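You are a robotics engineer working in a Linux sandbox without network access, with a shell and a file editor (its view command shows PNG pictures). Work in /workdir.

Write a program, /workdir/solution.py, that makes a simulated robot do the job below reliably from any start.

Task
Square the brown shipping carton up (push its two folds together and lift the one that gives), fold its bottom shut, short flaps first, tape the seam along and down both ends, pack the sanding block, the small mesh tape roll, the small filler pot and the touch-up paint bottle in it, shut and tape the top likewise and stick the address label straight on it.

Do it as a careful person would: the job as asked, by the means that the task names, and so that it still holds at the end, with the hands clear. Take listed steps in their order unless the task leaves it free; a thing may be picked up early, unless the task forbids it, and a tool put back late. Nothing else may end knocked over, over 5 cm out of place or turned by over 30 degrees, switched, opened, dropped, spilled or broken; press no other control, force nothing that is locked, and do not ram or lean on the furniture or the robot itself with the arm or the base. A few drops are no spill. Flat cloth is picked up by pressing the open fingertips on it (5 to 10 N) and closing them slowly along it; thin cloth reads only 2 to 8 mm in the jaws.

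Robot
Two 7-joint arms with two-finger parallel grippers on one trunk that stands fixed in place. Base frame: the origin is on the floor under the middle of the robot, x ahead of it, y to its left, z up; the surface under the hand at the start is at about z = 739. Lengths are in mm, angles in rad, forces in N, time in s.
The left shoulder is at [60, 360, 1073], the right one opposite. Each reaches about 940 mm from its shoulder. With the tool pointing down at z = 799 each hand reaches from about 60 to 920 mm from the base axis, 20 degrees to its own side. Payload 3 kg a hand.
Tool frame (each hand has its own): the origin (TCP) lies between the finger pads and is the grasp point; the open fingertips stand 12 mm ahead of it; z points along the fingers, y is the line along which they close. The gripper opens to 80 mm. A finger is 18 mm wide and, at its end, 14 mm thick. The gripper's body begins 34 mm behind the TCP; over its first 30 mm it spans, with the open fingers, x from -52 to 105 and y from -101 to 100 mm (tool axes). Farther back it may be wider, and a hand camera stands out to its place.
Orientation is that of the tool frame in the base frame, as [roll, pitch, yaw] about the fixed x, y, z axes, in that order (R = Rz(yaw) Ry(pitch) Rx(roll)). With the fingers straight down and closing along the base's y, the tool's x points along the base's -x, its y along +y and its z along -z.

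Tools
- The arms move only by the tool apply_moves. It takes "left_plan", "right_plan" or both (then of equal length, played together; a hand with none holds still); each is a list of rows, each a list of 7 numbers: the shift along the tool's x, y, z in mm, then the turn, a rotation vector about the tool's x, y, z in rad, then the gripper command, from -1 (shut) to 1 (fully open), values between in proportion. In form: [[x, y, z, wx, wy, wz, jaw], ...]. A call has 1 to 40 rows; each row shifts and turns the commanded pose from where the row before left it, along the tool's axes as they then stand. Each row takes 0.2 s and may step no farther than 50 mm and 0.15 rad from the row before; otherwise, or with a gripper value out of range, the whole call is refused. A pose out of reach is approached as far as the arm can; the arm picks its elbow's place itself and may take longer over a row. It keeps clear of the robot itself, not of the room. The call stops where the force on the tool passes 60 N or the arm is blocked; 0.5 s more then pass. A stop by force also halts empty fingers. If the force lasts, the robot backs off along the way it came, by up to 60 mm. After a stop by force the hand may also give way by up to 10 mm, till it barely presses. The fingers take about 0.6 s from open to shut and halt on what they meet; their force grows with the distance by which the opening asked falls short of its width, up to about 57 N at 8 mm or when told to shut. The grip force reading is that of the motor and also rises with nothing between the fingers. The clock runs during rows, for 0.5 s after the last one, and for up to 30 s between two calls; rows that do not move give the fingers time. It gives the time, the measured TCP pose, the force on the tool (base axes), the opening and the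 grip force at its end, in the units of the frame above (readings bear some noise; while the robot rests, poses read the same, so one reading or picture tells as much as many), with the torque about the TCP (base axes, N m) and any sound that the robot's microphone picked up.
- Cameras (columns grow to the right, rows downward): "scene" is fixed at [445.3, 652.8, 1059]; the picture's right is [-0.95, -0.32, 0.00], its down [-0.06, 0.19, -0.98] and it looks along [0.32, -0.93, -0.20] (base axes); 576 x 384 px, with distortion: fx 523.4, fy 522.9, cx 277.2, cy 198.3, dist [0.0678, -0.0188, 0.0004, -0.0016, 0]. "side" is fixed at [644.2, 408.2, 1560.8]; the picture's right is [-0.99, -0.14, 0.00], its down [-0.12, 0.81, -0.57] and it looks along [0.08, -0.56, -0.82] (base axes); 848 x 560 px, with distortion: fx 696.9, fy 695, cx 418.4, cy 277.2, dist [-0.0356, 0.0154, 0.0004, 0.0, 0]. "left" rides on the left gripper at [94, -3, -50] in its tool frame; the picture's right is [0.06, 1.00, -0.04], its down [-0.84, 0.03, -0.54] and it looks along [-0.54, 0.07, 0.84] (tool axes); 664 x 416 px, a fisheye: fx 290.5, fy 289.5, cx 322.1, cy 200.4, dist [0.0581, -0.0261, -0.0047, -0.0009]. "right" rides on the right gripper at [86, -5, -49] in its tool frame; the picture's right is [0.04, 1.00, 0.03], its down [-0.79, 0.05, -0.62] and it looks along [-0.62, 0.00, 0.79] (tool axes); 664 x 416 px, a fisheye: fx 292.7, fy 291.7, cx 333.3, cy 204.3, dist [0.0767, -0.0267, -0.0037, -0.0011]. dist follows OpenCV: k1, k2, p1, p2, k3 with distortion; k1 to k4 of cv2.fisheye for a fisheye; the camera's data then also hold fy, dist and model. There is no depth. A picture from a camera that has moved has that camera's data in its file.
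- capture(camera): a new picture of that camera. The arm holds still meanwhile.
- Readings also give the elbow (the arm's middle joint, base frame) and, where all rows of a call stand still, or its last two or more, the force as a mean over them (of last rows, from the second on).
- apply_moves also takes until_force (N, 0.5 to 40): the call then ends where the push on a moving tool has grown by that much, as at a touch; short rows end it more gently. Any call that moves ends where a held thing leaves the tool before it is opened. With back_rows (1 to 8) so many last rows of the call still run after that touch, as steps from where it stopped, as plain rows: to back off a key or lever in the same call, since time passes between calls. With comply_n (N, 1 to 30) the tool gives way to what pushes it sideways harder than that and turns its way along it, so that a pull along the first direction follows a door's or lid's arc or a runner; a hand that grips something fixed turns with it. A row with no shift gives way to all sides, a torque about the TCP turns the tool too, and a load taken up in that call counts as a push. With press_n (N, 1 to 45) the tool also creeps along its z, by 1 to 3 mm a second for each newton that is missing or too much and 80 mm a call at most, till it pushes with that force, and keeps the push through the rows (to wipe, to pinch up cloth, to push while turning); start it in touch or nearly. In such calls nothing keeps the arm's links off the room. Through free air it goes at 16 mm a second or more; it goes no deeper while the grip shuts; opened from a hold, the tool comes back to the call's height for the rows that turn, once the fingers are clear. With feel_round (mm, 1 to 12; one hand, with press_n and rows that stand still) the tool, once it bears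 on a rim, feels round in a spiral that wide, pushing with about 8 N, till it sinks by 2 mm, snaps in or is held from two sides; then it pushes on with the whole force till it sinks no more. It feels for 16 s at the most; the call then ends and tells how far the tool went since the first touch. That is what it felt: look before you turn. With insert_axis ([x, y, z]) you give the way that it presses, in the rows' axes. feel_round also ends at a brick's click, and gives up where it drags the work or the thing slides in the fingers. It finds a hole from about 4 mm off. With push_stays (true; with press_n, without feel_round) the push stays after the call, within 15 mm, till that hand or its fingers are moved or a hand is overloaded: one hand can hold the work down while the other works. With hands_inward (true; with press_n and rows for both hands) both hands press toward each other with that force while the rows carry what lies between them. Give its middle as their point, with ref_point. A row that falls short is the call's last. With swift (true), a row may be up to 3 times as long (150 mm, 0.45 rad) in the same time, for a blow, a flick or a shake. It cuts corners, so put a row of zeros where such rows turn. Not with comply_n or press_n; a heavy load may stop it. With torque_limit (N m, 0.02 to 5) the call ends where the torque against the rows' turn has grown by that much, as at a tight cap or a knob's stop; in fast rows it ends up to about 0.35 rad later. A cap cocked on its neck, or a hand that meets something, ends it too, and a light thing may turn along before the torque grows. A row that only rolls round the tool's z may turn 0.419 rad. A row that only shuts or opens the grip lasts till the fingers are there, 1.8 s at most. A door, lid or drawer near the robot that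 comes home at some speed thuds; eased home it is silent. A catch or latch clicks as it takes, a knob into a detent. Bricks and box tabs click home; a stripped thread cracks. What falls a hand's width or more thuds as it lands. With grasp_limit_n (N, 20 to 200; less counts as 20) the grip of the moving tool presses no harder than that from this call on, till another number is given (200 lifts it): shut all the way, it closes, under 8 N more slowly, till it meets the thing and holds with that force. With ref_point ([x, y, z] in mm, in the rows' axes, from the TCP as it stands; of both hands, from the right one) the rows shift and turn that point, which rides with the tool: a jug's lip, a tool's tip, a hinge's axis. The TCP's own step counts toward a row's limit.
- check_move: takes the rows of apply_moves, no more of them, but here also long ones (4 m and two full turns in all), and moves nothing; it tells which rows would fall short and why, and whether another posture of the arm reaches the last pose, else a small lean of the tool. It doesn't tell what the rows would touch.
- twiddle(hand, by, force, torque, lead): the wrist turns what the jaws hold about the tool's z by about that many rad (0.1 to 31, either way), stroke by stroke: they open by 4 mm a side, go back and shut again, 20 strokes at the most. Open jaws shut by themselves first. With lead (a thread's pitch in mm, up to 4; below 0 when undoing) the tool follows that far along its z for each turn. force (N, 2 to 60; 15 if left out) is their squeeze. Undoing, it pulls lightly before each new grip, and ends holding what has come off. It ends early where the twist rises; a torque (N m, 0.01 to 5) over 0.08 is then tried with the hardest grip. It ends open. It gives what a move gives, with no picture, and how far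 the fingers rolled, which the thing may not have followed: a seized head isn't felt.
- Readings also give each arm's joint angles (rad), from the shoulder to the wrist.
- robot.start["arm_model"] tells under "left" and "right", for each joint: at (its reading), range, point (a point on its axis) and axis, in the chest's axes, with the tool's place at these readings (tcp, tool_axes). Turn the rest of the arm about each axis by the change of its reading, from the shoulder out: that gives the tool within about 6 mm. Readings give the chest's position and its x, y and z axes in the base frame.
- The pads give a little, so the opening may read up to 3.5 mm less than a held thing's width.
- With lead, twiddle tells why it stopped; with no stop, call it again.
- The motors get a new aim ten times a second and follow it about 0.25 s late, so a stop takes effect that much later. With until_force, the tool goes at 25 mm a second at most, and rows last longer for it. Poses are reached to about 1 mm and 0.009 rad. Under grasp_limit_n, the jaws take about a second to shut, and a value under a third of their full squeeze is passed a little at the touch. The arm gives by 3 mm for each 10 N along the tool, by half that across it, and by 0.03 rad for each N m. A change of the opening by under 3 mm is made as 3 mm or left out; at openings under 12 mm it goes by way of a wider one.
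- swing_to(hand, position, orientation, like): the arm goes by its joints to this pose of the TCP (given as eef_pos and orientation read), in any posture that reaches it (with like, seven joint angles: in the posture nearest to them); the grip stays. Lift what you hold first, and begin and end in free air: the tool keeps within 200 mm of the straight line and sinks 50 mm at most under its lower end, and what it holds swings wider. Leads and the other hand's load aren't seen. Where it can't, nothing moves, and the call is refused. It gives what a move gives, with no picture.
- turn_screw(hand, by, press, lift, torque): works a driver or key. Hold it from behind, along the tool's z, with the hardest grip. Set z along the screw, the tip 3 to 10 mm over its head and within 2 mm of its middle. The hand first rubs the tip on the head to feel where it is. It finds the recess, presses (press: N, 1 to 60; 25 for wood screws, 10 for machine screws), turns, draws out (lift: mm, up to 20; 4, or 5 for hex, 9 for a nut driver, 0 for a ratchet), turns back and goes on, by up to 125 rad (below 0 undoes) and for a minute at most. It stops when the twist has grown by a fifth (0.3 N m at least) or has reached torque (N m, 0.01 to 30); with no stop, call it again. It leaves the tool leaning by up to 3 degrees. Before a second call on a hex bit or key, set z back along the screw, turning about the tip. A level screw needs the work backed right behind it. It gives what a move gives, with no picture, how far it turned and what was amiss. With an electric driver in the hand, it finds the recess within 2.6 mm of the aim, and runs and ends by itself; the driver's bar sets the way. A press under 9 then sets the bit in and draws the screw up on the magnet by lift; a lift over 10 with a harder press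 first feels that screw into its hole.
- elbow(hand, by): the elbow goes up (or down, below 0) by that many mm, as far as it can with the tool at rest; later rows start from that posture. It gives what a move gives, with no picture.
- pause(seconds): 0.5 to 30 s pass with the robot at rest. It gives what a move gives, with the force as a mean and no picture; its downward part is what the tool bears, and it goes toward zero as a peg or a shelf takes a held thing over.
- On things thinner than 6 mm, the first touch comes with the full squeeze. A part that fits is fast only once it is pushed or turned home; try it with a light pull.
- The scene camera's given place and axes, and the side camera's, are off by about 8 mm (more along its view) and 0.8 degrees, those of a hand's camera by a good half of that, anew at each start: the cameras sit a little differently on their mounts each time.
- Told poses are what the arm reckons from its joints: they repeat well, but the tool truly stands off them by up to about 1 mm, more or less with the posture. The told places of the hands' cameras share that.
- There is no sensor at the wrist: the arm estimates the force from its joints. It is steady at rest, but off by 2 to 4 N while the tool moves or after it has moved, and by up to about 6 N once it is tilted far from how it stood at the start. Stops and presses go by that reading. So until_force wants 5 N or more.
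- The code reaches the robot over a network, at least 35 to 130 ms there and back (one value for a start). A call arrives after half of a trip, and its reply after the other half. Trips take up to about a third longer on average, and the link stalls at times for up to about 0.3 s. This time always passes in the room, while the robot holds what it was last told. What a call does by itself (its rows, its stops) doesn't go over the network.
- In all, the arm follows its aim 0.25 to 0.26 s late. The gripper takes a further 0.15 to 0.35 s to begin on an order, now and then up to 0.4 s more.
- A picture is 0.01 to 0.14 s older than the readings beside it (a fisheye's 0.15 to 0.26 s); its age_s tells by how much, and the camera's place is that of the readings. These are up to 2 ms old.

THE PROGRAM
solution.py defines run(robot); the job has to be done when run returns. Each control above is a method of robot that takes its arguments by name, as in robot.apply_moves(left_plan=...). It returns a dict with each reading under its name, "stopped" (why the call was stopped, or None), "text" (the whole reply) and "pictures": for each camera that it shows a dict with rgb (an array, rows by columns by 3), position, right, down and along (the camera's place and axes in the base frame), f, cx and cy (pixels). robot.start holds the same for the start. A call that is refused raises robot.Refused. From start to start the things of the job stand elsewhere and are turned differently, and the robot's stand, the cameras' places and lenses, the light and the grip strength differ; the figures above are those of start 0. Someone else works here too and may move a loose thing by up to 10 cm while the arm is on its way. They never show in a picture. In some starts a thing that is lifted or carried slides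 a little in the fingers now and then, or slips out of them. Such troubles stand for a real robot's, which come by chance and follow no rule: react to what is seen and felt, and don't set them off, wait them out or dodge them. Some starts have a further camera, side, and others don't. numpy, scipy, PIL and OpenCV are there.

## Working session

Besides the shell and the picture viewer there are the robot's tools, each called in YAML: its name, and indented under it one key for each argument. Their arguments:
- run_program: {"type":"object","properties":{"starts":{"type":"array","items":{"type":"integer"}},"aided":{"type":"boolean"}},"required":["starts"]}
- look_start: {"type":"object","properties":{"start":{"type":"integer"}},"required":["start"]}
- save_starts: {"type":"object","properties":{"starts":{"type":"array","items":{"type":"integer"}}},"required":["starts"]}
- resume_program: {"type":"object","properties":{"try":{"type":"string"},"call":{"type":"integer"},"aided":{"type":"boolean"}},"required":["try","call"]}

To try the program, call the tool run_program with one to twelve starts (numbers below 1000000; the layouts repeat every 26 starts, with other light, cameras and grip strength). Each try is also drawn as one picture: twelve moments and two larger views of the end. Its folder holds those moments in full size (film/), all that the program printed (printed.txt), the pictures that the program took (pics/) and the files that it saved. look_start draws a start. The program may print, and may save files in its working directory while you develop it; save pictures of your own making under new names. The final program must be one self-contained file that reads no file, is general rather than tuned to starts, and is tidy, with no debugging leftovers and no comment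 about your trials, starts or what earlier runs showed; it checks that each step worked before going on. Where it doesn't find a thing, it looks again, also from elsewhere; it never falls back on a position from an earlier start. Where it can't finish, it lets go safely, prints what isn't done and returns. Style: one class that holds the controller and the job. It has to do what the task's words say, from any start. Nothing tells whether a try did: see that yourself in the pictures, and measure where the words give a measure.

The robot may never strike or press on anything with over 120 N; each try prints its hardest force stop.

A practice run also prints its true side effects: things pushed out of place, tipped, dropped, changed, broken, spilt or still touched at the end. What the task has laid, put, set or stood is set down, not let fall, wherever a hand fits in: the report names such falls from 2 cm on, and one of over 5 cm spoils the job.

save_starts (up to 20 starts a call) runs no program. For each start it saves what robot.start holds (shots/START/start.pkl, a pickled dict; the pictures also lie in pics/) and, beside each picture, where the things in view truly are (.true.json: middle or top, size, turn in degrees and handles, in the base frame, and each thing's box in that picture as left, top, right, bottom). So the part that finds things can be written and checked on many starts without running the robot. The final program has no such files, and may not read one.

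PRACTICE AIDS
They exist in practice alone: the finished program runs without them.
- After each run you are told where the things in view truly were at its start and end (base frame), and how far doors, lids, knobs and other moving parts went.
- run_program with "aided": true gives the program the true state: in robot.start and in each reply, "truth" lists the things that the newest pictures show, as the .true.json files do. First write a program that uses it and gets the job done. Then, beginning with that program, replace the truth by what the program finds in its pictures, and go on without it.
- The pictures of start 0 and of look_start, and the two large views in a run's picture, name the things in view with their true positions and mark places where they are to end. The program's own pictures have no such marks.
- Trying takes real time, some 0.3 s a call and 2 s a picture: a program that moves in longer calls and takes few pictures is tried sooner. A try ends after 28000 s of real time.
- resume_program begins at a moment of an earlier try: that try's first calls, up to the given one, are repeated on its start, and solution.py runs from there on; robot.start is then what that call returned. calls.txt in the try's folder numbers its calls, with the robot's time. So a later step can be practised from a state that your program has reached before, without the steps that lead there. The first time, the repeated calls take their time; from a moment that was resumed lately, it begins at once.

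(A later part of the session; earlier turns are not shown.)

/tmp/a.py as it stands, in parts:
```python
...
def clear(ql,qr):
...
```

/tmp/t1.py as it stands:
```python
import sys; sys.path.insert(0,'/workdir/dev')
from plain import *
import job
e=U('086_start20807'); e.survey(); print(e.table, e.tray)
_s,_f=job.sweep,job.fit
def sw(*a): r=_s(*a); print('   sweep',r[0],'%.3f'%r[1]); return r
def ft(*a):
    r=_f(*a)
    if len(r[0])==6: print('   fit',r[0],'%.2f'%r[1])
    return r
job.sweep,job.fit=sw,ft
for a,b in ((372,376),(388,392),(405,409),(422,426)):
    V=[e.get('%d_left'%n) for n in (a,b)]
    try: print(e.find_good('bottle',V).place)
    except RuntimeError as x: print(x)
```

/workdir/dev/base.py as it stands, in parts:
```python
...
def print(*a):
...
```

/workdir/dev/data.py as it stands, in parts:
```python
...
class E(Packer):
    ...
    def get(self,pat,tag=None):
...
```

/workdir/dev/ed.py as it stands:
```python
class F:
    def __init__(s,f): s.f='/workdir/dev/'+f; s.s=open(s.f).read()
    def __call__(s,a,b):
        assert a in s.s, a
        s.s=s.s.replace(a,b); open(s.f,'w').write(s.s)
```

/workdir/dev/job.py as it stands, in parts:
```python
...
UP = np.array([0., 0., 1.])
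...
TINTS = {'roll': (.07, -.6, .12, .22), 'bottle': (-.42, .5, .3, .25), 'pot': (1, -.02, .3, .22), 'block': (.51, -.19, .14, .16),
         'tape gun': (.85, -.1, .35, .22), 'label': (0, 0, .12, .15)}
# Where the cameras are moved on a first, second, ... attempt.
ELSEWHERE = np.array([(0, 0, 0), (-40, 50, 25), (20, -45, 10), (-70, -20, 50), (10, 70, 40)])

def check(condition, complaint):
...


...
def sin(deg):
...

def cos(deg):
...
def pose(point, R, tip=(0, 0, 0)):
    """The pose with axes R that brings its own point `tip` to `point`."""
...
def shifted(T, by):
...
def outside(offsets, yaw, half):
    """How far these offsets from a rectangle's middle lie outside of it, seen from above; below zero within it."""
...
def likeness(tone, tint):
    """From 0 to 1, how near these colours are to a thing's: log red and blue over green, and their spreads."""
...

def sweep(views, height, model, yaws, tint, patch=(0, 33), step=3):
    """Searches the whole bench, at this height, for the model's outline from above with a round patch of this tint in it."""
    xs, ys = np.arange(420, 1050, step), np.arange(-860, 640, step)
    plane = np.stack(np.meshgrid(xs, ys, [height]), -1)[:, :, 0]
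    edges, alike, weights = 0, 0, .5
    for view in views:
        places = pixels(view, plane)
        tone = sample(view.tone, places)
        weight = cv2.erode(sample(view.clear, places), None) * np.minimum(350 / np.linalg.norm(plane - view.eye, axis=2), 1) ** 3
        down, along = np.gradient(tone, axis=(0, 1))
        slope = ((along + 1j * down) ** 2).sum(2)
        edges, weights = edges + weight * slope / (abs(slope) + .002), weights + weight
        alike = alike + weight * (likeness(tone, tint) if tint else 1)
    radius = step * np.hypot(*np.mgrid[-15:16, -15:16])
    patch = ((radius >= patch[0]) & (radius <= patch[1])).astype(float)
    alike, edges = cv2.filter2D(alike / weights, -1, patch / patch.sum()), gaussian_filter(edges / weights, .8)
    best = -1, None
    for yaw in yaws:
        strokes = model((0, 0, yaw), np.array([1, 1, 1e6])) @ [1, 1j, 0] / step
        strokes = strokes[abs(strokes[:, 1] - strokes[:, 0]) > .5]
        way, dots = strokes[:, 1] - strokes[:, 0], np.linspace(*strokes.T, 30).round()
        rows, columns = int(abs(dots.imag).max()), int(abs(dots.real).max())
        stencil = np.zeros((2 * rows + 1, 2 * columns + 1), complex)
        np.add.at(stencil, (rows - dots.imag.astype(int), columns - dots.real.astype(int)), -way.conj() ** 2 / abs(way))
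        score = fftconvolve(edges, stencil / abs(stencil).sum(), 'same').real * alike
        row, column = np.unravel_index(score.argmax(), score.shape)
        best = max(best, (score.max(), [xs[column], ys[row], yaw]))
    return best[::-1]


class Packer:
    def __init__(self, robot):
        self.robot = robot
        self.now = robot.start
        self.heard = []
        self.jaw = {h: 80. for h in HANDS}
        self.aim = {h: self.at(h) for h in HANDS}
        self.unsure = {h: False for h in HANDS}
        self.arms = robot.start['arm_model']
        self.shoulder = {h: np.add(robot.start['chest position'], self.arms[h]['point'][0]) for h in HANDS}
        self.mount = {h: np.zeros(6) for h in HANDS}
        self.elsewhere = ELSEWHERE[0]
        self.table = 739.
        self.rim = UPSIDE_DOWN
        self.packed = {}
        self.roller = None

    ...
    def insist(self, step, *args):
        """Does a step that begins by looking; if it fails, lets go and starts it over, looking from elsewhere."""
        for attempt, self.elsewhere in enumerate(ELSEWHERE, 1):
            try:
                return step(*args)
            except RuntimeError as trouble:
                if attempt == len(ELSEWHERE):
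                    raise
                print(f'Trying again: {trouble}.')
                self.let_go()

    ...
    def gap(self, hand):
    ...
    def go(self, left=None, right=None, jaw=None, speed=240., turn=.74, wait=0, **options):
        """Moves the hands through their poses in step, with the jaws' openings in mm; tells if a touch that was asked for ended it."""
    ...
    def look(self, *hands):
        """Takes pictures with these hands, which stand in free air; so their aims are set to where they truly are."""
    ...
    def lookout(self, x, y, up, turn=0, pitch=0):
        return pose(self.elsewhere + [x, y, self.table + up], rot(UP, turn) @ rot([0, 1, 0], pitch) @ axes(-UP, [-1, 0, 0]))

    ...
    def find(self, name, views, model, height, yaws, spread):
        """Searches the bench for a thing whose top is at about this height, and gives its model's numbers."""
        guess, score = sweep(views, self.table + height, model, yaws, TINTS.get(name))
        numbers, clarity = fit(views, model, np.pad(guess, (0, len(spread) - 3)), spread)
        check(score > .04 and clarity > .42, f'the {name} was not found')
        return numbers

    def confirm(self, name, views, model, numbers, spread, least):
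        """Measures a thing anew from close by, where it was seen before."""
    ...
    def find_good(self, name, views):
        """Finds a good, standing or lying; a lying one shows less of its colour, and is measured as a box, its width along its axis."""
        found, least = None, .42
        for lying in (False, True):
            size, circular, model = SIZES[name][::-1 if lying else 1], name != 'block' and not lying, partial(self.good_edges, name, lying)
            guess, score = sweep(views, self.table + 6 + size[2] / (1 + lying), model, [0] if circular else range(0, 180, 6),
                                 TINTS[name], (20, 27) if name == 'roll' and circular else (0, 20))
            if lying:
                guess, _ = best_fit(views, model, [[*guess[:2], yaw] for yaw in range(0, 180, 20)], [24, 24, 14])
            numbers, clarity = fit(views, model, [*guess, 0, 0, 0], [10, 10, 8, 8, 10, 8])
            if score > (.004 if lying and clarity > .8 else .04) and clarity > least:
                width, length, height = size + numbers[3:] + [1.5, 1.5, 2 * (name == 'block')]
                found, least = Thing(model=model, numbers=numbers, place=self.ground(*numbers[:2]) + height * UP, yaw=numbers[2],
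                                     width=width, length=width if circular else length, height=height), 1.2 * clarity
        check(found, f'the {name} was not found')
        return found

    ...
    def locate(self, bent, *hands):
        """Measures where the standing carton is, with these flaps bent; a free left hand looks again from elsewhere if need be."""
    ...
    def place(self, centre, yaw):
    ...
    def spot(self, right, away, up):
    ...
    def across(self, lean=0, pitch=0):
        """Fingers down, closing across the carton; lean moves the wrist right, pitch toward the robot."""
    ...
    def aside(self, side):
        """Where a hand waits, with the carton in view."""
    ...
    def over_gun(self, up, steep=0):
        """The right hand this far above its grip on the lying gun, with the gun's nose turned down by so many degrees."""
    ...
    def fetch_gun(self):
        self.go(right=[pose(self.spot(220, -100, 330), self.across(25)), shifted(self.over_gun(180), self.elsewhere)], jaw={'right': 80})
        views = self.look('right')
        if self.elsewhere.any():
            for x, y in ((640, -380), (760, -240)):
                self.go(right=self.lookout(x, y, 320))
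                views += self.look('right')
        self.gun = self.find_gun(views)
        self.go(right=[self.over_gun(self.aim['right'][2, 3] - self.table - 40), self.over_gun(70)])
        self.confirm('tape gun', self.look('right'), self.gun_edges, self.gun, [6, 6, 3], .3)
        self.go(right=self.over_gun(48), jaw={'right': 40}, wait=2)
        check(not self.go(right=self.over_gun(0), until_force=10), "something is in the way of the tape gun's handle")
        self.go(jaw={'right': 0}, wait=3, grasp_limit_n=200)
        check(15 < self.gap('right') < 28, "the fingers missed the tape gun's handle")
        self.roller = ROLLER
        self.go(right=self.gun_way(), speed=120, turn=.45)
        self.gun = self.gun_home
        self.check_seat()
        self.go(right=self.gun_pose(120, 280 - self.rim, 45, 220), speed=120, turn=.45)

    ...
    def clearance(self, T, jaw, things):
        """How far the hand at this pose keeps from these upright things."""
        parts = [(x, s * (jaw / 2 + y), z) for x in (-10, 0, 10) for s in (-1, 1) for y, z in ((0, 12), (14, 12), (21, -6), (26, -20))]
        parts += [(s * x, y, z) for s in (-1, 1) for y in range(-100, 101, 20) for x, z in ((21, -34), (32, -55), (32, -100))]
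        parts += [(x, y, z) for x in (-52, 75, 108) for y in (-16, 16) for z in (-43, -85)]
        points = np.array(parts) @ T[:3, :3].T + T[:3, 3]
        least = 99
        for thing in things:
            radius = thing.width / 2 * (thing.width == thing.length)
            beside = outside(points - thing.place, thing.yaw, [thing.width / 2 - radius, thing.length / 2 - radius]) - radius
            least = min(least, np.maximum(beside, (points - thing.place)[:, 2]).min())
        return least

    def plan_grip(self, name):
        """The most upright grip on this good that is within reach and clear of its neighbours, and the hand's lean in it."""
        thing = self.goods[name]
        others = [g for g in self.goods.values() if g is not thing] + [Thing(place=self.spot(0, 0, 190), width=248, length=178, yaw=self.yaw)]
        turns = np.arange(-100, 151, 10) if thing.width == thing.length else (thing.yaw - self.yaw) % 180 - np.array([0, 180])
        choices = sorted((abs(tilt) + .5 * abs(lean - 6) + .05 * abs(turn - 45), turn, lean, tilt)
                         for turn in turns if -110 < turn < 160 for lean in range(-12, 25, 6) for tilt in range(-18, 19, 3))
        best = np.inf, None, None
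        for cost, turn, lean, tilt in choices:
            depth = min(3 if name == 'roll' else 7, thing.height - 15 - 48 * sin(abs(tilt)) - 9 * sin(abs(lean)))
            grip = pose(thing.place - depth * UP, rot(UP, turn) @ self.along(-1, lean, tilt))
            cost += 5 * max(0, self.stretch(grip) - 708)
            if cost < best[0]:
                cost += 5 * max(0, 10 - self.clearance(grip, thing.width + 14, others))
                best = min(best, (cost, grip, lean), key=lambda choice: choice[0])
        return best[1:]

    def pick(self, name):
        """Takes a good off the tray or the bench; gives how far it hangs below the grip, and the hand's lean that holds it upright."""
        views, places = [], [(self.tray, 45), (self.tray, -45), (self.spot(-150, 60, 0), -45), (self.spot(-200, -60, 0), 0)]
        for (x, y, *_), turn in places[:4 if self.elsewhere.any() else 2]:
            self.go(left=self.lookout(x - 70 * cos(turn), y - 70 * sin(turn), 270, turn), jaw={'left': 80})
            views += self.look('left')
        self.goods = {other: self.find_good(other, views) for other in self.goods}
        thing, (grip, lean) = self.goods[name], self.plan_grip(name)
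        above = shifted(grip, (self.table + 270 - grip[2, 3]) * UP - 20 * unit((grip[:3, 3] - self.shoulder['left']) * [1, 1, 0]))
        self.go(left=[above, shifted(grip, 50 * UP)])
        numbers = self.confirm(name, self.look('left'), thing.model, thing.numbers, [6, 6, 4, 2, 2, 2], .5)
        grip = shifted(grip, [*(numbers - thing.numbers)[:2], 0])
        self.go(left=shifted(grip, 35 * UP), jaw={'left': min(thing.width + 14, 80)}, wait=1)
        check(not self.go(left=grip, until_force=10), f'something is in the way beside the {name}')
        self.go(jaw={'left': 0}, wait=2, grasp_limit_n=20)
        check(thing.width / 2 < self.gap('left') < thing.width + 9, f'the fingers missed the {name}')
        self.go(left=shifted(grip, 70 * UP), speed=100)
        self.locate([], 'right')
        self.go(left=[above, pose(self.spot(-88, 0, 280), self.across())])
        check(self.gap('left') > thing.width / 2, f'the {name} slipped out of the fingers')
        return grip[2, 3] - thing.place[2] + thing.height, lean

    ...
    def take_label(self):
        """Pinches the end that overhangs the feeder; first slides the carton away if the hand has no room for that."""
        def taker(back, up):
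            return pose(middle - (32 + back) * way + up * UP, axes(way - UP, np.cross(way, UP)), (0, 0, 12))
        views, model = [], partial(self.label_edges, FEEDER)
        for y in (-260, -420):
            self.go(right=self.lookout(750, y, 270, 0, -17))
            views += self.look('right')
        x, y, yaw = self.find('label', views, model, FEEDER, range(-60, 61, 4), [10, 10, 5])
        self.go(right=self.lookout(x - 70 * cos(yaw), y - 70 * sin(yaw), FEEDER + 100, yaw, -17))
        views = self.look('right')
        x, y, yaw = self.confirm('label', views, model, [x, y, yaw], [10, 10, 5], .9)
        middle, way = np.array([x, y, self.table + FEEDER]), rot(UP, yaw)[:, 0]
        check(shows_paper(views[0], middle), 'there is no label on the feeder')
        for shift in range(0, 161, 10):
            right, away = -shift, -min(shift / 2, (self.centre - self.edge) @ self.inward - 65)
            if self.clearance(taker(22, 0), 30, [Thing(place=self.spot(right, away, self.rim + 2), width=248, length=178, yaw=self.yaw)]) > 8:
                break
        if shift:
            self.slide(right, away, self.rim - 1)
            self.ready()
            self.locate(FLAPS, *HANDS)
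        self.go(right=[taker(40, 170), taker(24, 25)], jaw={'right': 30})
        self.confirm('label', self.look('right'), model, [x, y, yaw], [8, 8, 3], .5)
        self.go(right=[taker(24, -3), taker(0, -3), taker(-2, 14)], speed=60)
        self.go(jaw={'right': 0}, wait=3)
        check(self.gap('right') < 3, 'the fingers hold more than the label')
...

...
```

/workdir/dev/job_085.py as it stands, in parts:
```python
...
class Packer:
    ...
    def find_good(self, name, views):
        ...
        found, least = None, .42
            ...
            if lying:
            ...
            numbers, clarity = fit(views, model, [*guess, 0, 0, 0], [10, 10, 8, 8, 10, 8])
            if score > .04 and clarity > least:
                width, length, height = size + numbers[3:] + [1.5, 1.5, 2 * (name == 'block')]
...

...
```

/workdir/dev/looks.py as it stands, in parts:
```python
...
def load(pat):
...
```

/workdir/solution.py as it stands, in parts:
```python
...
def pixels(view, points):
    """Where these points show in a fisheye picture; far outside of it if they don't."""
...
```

```bash
cd /workdir && cp dev/job_085.py solution.py
grep -h -E "STOP|LET GO|ODD (good|confirm)" runs/087_start31211/log.txt | tail -12 | cut -c1-170; echo; grep -h -E "ODD (good|confirm)" runs/087_start20807/log.txt runs/087_start18206/log.txt runs/087_start24/log.txt| cut -c1-100
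cat > /tmp/t2.py <<'EOF'
import sys; sys.path.insert(0,'/workdir/dev')
from data import *
K={'block':'sanding block','roll':'small mesh tape roll','pot':'small filler pot','bottle':'touch-up paint bottle'}
tiles=[]
for run,name in (('087_start20807','block'),('087_start24','bottle'),('087_start18206','pot'),('087_start31211','block')):
    e=E(run); V=e.get('*pack_left*','pick')[-30:]
    t=V[-1].picture['T'][K[name]]; print(run,name,t['centre'],t['tilt'],e.table)
    row=[]
    for v in V[::-1]:
        x,y=pixels(v,t['centre']).astype(int)
        if 70<x<594 and 70<y<346 and len(row)<5 and np.allclose(v.picture['T'][K[name]]['centre'],t['centre'],atol=3): row.append(cv2.resize(v.picture['rgb'][y-70:y+70,x-70:x+70],(200,200),interpolation=cv2.INTER_CUBIC))
    tiles.append(np.hstack(row+[np.zeros((200,200,3),np.uint8)]*(5-len(row))))
cv2.imwrite('/tmp/m.png',np.vstack(tiles)[...,::-1])
EOF
python3 /tmp/t2.py
```

```text
529 STOP pick:990 L 0,-2,0 R -1,0,0 | c=9,-2,52 y0 th88 pot -112,-34,26 t0  4 (left hand): the held thing left the tool; the commanded p 
LET GO stopped in row 4 (left hand): the held thing left the tool; the commanded pose is now the measured one
605 STOP pick:992 L 0,1,0 R 1,1,0 | c=2,-2,52 y0 th88 block -136,4,12 t0    [heard: thud]
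LET GO test drop
631 STOP pick:983 L 0,0,-1 R 2,1,0 | c=11,7,52 y-1 th88 pot -22,3,29 t0 bottle 37,38,27 t93 roll 36,-39,29 t0  8 (left hand): the force on the tool passed its limit at 10
LET GO stopped in row 8 (left hand): the force on the tool passed its limit at 101 N (the readings are from after the stop); the commanded pose is now the measured one
657 STOP pick:983 L -1,-1,-2 R 1,1,1 | c=11,8,52 y-1 th88  7 (left hand): the force on the tool passed its limit at 98  
LET GO stopped in row 7 (left hand): the force on the tool passed its limit at 98 N (the readings are from after the stop); the commanded pose is now the measured one
683 STOP pick:983 L 0,0,0 R 1,0,0 | c=11,9,52 y-1 th88  8 (left hand): the force on the tool passed its limit at 142 
LET GO stopped in row 8 (left hand): the force on the tool passed its limit at 142 N (the readings are from after the stop); the commanded pose is now the measured one
709 STOP pick:983 L -3,-1,2 R -1,1,-1 | c=12,9,52 y-1 th88  8 (left hand): the force on the tool passed its limit at 90  
LET GO stopped in row 8 (left hand): the force on the tool passed its limit at 90 N (the readings are from after the stop); the commanded pose is now the measured one

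  ODD confirm roll [56.5  1.6  0. ] q0.27 
  ODD confirm block [ 3.8  2.8 -4. ] q0.23 
  ODD confirm block [-1.1  2.4  1.5] q0.20 
  ODD confirm block [ 4.   2.3 -4.1] q0.23 
  ODD confirm block [ 3.6  1.9 -3.7] q0.19 
  ODD good bottle [0.6 0.1] lying q0.92/1.26 s0.08/0.12
  ODD confirm bottle [ 7.3 -1.7 -0. ] q0.66 
  ODD confirm pot [ 1.4 -1.3  0. ] q0.21 
  ODD good pot [45.9 63.9] lying q0.42/0.48 s0.04/0.06
  ODD confirm pot [43.  62.6  0. ] q0.43 
  ODD confirm pot [3.2 5.5 0. ] q0.18 
  ODD good pot [49.4 62.6] lying q0.48/0.61 s0.05/0.06
  ODD confirm pot [46.6 62.2  0. ] q0.34 
  ODD good roll [-0.  0.] lying q0.70/0.89 s0.24/0.27
  ODD good pot [240.2 187.5] lying q0.65/0.97 s0.01/0.02
  ODD confirm pot [247.5 183.7  -0. ] q-0.07 
  ODD good pot [240.5 220.6] lying q0.20/1.00 s0.01/0.02
  ODD confirm pot [242.  221.2  -0. ] q0.21 
  ODD confirm block [ 0.5  0.4 -0.2] q0.50 
  ODD confirm block [ 2.9 -1.3 -0.2] q0.47 
087_start20807 block [639.0, 166.0, 763.0] 13 739.1616846843513
087_start24 bottle [565.0, 141.0, 768.0] 180 737.4616846843512
087_start18206 pot [776.0, 157.0, 773.0] 89 737.7116846843513
087_start31211 block [658.0, -2.0, 759.0] 0 746.9116846843513
```

View /tmp/m.png

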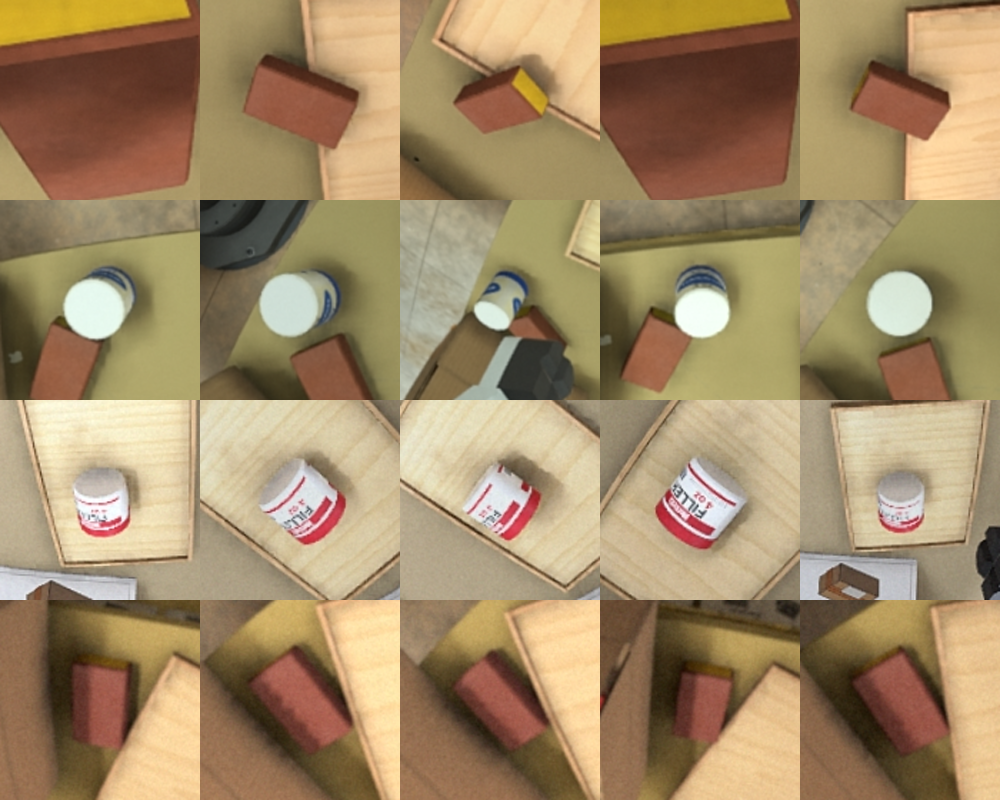

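```bash
cd /workdir/dev && PYTHONPATH=. python3 - <<'EOF'
from ed import F
rep=F('job.py')
rep("""         'tape gun': (.85, -.1, .35, .22), 'label': (0, 0, .12, .15)}""", """         'tape gun': (.85, -.1, .35, .22), 'label': (0, 0, .12, .15), 'white': (0, 0, .1, .15), 'any': (0, 0, 99, 99)}""")
rep('''def sweep(views, height, model, yaws, tint, patch=(0, 33), step=3):
    """Searches the whole bench, at this height, for the model's outline from above with a round patch of this tint in it."""''',
'''def sweep(views, height, model, yaws, patches, step=3):
    """Searches the whole bench, at this height, for the model's outline from above; patches gives tints, and between which radii they lie."""''')
rep("""        alike = alike + weight * (likeness(tone, tint) if tint else 1)
    radius = step * np.hypot(*np.mgrid[-15:16, -15:16])
    patch = ((radius >= patch[0]) & (radius <= patch[1])).astype(float)
    alike, edges = cv2.filter2D(alike / weights, -1, patch / patch.sum()), gaussian_filter(edges / weights, .8)
    best = -1, None
""", """        alike = alike + weight * [likeness(tone, TINTS[tint]) for tint in patches]
    radius = step * np.hypot(*np.mgrid[-15:16, -15:16])
    rings = [(radius >= inner) & (radius <= outer) for inner, outer in patches.values()]
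    alike = np.prod([cv2.filter2D(share, -1, mask / mask.sum()) for share, mask in zip(alike / weights, rings)], axis=0).clip(0) ** (1 / len(rings))
    best, edges = (-1, None), gaussian_filter(edges / weights, .8)
""")
rep("model, yaws, TINTS.get(name))", "model, yaws, {name if name in TINTS else 'any': (0, 33)})")
rep('''        """Finds a good, standing or lying; a lying one shows less of its colour, and is measured as a box, its width along its axis."""
        found, least = None, .42
        for lying in (False, True):
''','''        """Finds a good on any face; a lying one is measured as a box, its width along its axis. Bottle and pot are white below their lids."""
        found, least = None, .42
        for white, lying in itertools.product([False, True] if name in ('bottle', 'pot') else [False], (False, True)):
''')
rep("""            guess, score = sweep(views, self.table + 6 + size[2] / (1 + lying), model, [0] if circular else range(0, 180, 6),
                                 TINTS[name], (20, 27) if name == 'roll' and circular else (0, 20))
""","""            patches = {'white': (0, 20), name: (0, 45)} if white else {name: (20, 27) if name == 'roll' and circular else (0, 20)}
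            guess, score = sweep(views, self.table + 6 + size[2] / (1 + lying), model, [0] if circular else range(0, 180, 6), patches)
""")
rep("score > (.004 if lying and clarity > .8 else .04) and", "score > .04 and")
EOF
cat > /tmp/t3.py <<'EOF'
import sys; sys.path.insert(0,'/workdir/dev')
from data import *
import job, time
K={'block':'sanding block','roll':'small mesh tape roll','pot':'small filler pot','bottle':'touch-up paint bottle'}
_s,_f=job.sweep,job.fit; L=[]
def sw(*a): r=_s(*a); L.append([r[1]]); return r
def ft(*a):
    r=_f(*a)
    if len(r[0])==6: L[-1]+=[r[1],r[0]]
    return r
job.sweep,job.fit=sw,ft
def groups(e):
    g=[]
    for v in e.get('*pack_left*','pick'):
        if v.picture['tool'][2,3]<e.table+250: continue
        if g and v.picture['n']-g[-1].picture['n']>7: yield g; g=[]
        g.append(v)
    yield g
for run in sys.argv[1:]:
    e=E(run); e.tray=pickle.load(open(sorted(glob.glob('/workdir/runs/%s/after_*'%run))[0],'rb'))['tray']; seen={}
    for V in groups(e):
        T=V[-1].picture['T']
        for name in ('bottle','pot'):
            t=T[K[name]]; key=name,tuple(t['centre'])
            if t['centre'][2]<500 or outside(np.array(t['centre'])-V[0].picture['state']['centre'],-10,[124,89])<0: continue
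            seen[key]=seen.get(key,0)+1
            if seen[key]>(2 if t['tilt']>20 else 1): continue
            L.clear(); t0=time.time()
            try: g=e.find_good(name,V); r='%s%.0f'%('L' if g.model.args[1] else 'S',np.linalg.norm(g.place[:2]-t['centre'][:2]))
            except RuntimeError: r='none'
            print(run[9:],len(V),name,'t%d'%t['tilt'],'->',r,'|',' '.join('%.2f/%.2f/%.0f'%(s,q,np.linalg.norm(n[:2]-t['centre'][:2])) for s,q,n in L),'%.0fs'%(time.time()-t0))
EOF
cd /workdir; (OMP_NUM_THREADS=1 python3 /tmp/t3.py 087_start20807 087_start24 075_start59 > /tmp/a.txt &  OMP_NUM_THREADS=1 python3 /tmp/t3.py 087_start18206 087_start31211 > /tmp/b.txt; wait); cat /tmp/a.txt /tmp/b.txt; python3 /tmp/t1.py | tail -9
```

```text
20807 2 bottle t0 -> S1 | 0.47/1.15/1 0.19/0.28/20 0.03/1.16/1 0.05/0.26/20 3s
20807 2 pot t0 -> S1 | 0.28/1.07/1 0.11/0.50/10 0.01/0.08/33 0.02/0.45/7 2s
20807 4 bottle t0 -> S1 | 0.52/1.10/1 0.16/0.21/17 0.04/1.09/1 0.05/0.21/18 4s
20807 4 pot t0 -> S1 | 0.33/1.12/1 0.17/0.48/2 0.02/0.09/18 0.03/0.50/2 4s
24 2 bottle t0 -> S0 | 0.44/0.91/0 0.13/0.40/23 0.03/0.90/1 0.04/0.32/13 3s
24 2 pot t0 -> S1 | 0.48/1.04/1 0.21/0.42/5 0.01/0.25/11 0.03/0.42/5 3s
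24 4 bottle t180 -> S1 | 0.02/1.22/1 0.01/0.50/2 0.06/1.22/1 0.03/0.48/3 4s
24 4 bottle t180 -> S1 | 0.02/1.24/1 0.01/0.52/6 0.04/1.24/1 0.04/0.52/6 4s
24 4 bottle t180 -> S0 | 0.01/1.25/0 0.01/0.52/7 0.04/1.25/0 0.04/0.33/5 4s
24 4 bottle t180 -> S0 | 0.02/1.48/0 0.02/0.50/2 0.07/1.48/0 0.04/0.55/7 4s
59 2 bottle t0 -> S1 | 0.50/1.20/1 0.20/0.31/12 0.03/0.05/28 0.06/0.31/13 3s
59 2 pot t0 -> S1 | 0.31/1.18/1 0.12/0.57/10 0.01/0.10/33 0.03/0.47/9 2s
59 2 bottle t0 -> S1 | 0.48/1.22/1 0.18/0.32/9 0.04/1.28/1 0.06/0.33/9 3s
59 2 bottle t89 -> L1 | 0.07/0.16/48 0.18/1.39/1 0.05/0.51/4 0.12/1.40/1 3s
59 2 pot t89 -> L1 | 0.14/0.27/39 0.13/1.34/1 0.05/0.38/3 0.05/1.35/1 2s
18206 2 bottle t0 -> S1 | 0.38/0.99/1 0.14/0.46/19 0.04/1.01/0 0.04/0.40/10 2s
18206 2 pot t0 -> S1 | 0.24/1.24/1 0.12/0.44/11 0.02/0.20/55 0.02/0.46/11 2s
18206 4 bottle t89 -> L1 | 0.08/0.31/9 0.12/1.26/1 0.07/0.31/9 0.11/1.28/1 4s
18206 4 pot t89 -> L1 | 0.06/0.51/2 0.06/0.58/78 0.08/0.53/2 0.09/1.04/1 5s
18206 4 pot t89 -> L1 | 0.04/0.34/3 0.06/0.48/79 0.06/0.34/1 0.09/1.07/1 5s
31211 2 bottle t0 -> S2 | 0.54/0.69/2 0.11/0.34/22 0.05/0.68/1 0.04/0.31/15 3s
31211 2 pot t0 -> S1 | 0.52/0.76/1 0.23/0.36/6 0.01/0.18/58 0.03/0.36/6 3s
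31211 4 bottle t0 -> S1 | 0.59/0.69/1 0.09/0.25/45 0.06/0.69/1 0.05/0.39/19 4s
31211 4 bottle t89 -> L2 | 0.08/0.17/13 0.19/0.99/2 0.05/0.15/13 0.11/0.98/2 4s
31211 4 pot t0 -> S2 | 0.54/1.03/2 0.26/0.46/2 0.02/0.06/34 0.04/0.45/3 4s
31211 4 pot t0 -> S2 | 0.46/0.98/2 0.24/0.40/2 0.02/0.07/35 0.03/0.39/2 5s
   sweep [np.int64(756), np.int64(43), 0] 0.004
   fit [753.2  46.9  -2.    1.8   1.5   7.8] 0.18
   sweep [np.int64(756), np.int64(22), 168] 0.010
   fit [763.1  -1.9 -16.2  -4.1   2.   -0.3] 1.13
   sweep [np.int64(747), np.int64(43), 0] 0.014
   fit [752.3  47.7  -1.7   1.3  -1.7   8.5] 0.18
   sweep [np.int64(765), np.int64(7), 96] 0.013
   fit [762.4  -1.8 162.6  -6.3   5.3  -0.1] 1.14
the bottle was not found
```

```bash
cd /workdir/dev && PYTHONPATH=. python3 - <<'EOF'
from ed import F
rep=F('job.py')
rep("'label': (0, 0, .12, .15), 'white': (0, 0, .1, .15), 'any'", "'label': (0, 0, .12, .15), 'white': (.02, -.06, .12, .18), 'any'")
rep("            if score > .04 and clarity > least:", "            if score > (.02 if white else .04) and clarity > least:")
# attempts
rep("ELSEWHERE = np.array([(0, 0, 0), (-40, 50, 25), (20, -45, 10), (-70, -20, 50), (10, 70, 40)])",
    "ELSEWHERE = np.array([(0, 0, 0), (-40, 50, 25), (20, -45, 10), (-70, -20, 50), (10, 70, 40), (-20, -30, 30)])")
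rep("        self.elsewhere = ELSEWHERE[0]\n", "        self.attempt = 0\n")
rep("        for attempt, self.elsewhere in enumerate(ELSEWHERE, 1):", "        for self.attempt in range(len(ELSEWHERE)):")
rep("                if attempt == len(ELSEWHERE):", "                if self.attempt == len(ELSEWHERE) - 1:")
rep("pose(self.elsewhere + [x, y,", "pose(ELSEWHERE[self.attempt] + [x, y,")
rep("shifted(self.over_gun(180), self.elsewhere)]", "shifted(self.over_gun(180), ELSEWHERE[self.attempt])]")
rep("        if self.elsewhere.any():", "        if self.attempt:")
rep("places[:4 if self.elsewhere.any() else 2]", "places[:4 if self.attempt else 2]")
# room for the hand
rep("""        parts += [(x, y, z) for x in (-52, 75, 108) for y in (-16, 16) for z in (-43, -85)]
""","""        parts += [(x, y, z) for x in (-52, 75, 108) for y in (-16, 16) for z in (-43, -85)]
        parts += [(50 * cos(t), 50 * sin(t), z) for t in range(0, 360, 30) for z in (-130, -170)]
""")
rep('''    def plan_grip(self, name):
        """The most upright grip on this good that is within reach and clear of its neighbours, and the hand's lean in it."""
        thing = self.goods[name]
        others = [g for g in self.goods.values() if g is not thing] + [Thing(place=self.spot(0, 0, 190), width=248, length=178, yaw=self.yaw)]
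''','''    def carton(self, right, away, height):
        return Thing(place=self.spot(right, away, height), width=248, length=178, yaw=self.yaw)

    def drag(self, right):
        """Slides the open carton to the right by its right flap."""
        def pinch(up):
            return pose(self.spot(87, 0, self.rim + 60 + up), self.across())
        self.go(right=[pinch(90), pinch(0)], speed=120)
        self.go(jaw={'right': 0}, wait=3)
        check(self.gap('right') > 1, "the fingers missed the carton's flap")
        self.place(self.spot(right, 0, 0), self.yaw)
        self.go(right=pinch(0), speed=50)
        self.go(jaw={'right': 80}, wait=3)
        self.go(right=[pinch(90), self.aside(1)])
        self.locate([], 'right')

    def plan_grip(self, name):
        """The most upright grip on this good that is within reach and clear of other things, its lean, and how far the carton has to give way."""
        thing = self.goods[name]
        others = [g for g in self.goods.values() if g is not thing]
''')
rep('''        choices = sorted((abs(tilt) + .5 * abs(lean - 6) + .05 * abs(turn - 45), turn, lean, tilt)
                         for turn in turns if -110 < turn < 160 for lean in range(-12, 25, 6) for tilt in range(-18, 19, 3))
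        best = np.inf, None, None
        for cost, turn, lean, tilt in choices:
''','''        choices = sorted((abs(tilt) + .5 * abs(lean - 6) + .05 * abs(turn - 45) + shift / 2, turn, lean, tilt, shift)
                         for turn in turns if -110 < turn < 160 for lean in range(-12, 25, 6) for tilt in range(-18, 19, 3) for shift in (0, 60, 120))
        best = [np.inf]
        for cost, turn, lean, tilt, shift in choices:
''')
rep('''            if cost < best[0]:
                cost += 5 * max(0, 10 - self.clearance(grip, thing.width + 14, others))
                best = min(best, (cost, grip, lean), key=lambda choice: choice[0])
        return best[1:]
''','''            if cost < best[0] and self.clearance(grip, 80, [self.carton(shift, 0, 190)]) > 8:
                cost += 5 * max(0, 10 - self.clearance(grip, thing.width + 14, others))
                best = min(best, (cost, grip, lean, shift), key=lambda choice: choice[0])
        check(best[1:], f'the hand has no room beside the {name}')
        return best[1:]
''')
rep('''        thing, (grip, lean) = self.goods[name], self.plan_grip(name)
''','''        thing, (grip, lean, shift) = self.goods[name], self.plan_grip(name)
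        if shift:
            self.drag(shift)
''')
rep('''        self.go(left=[above, shifted(grip, 50 * UP)])
        numbers = self.confirm(name, self.look('left'), thing.model, thing.numbers, [6, 6, 4, 2, 2, 2], .5)
''','''        self.go(left=above)
        check(not self.go(left=shifted(grip, 50 * UP), until_force=15), f'something is in the way above the {name}')
        numbers = self.confirm(name, self.look('left'), thing.model, thing.numbers, [6, 6, 4, 2, 2, 2], .5 if self.attempt < 2 else .15)
''')
rep('''        self.go(left=[above, pose(self.spot(-88, 0, 280), self.across())])
''','''        if (self.centre - self.site) @ self.u > 35:
            self.go(left=above)
            self.drag((self.site - self.centre) @ self.u)
        self.go(left=[above, pose(self.spot(-88, 0, 280), self.across())])
''')
rep("[Thing(place=self.spot(right, away, self.rim + 2), width=248, length=178, yaw=self.yaw)]", "[self.carton(right, away, self.rim + 2)]")
rep('''        self.goods = {other: self.find_good(other, views) for other in self.goods}
''','''        self.goods = {other: self.find_good(other, views) for other in self.goods}
        self.locate([], 'right')
''')
EOF
grep -n "elsewhere" job.py; cd ..; sed -i 's/self.elsewhere = ELSEWHERE\[0\]/self.attempt = 0/' dev/plain.py; python3 /tmp/t1.py | grep -v fit | tail -20 | tr '\n' ' ' | sed 's/np.int64//g'; ./mk.py 87:31211 pack pack
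```

```text
272:        """Does a step that begins by looking; if it fails, lets go and starts it over, looking from elsewhere."""
565:        """Measures where the standing carton is, with these flaps bent; a free left hand looks again from elsewhere if need be."""
   sweep [(741), (40), 0] 0.007    sweep [(765), (10), 96] 0.013    sweep [(723), (49), 0] 0.018    sweep [(765), (7), 96] 0.018 the bottle was not found    sweep [(744), (16), 0] 0.012    sweep [(762), (1), 162] 0.028    sweep [(738), (22), 0] 0.037    sweep [(762), (1), 162] 0.068 [761.6  -1.7 788.8]    sweep [(753), (10), 0] 0.010    sweep [(765), (-2), 162] 0.013    sweep [(738), (16), 0] 0.023    sweep [(774), (-5), 162] 0.038 [762.   -2.5 788.8]    sweep [(756), (43), 0] 0.004    sweep [(756), (22), 168] 0.010    sweep [(747), (43), 0] 0.016    sweep [(765), (7), 96] 0.014 the bottle was not found resume 087_start31211 call 274
```

```bash
cd /workdir; ./mk.py - take_folds pack
```

```text
(no output)
```

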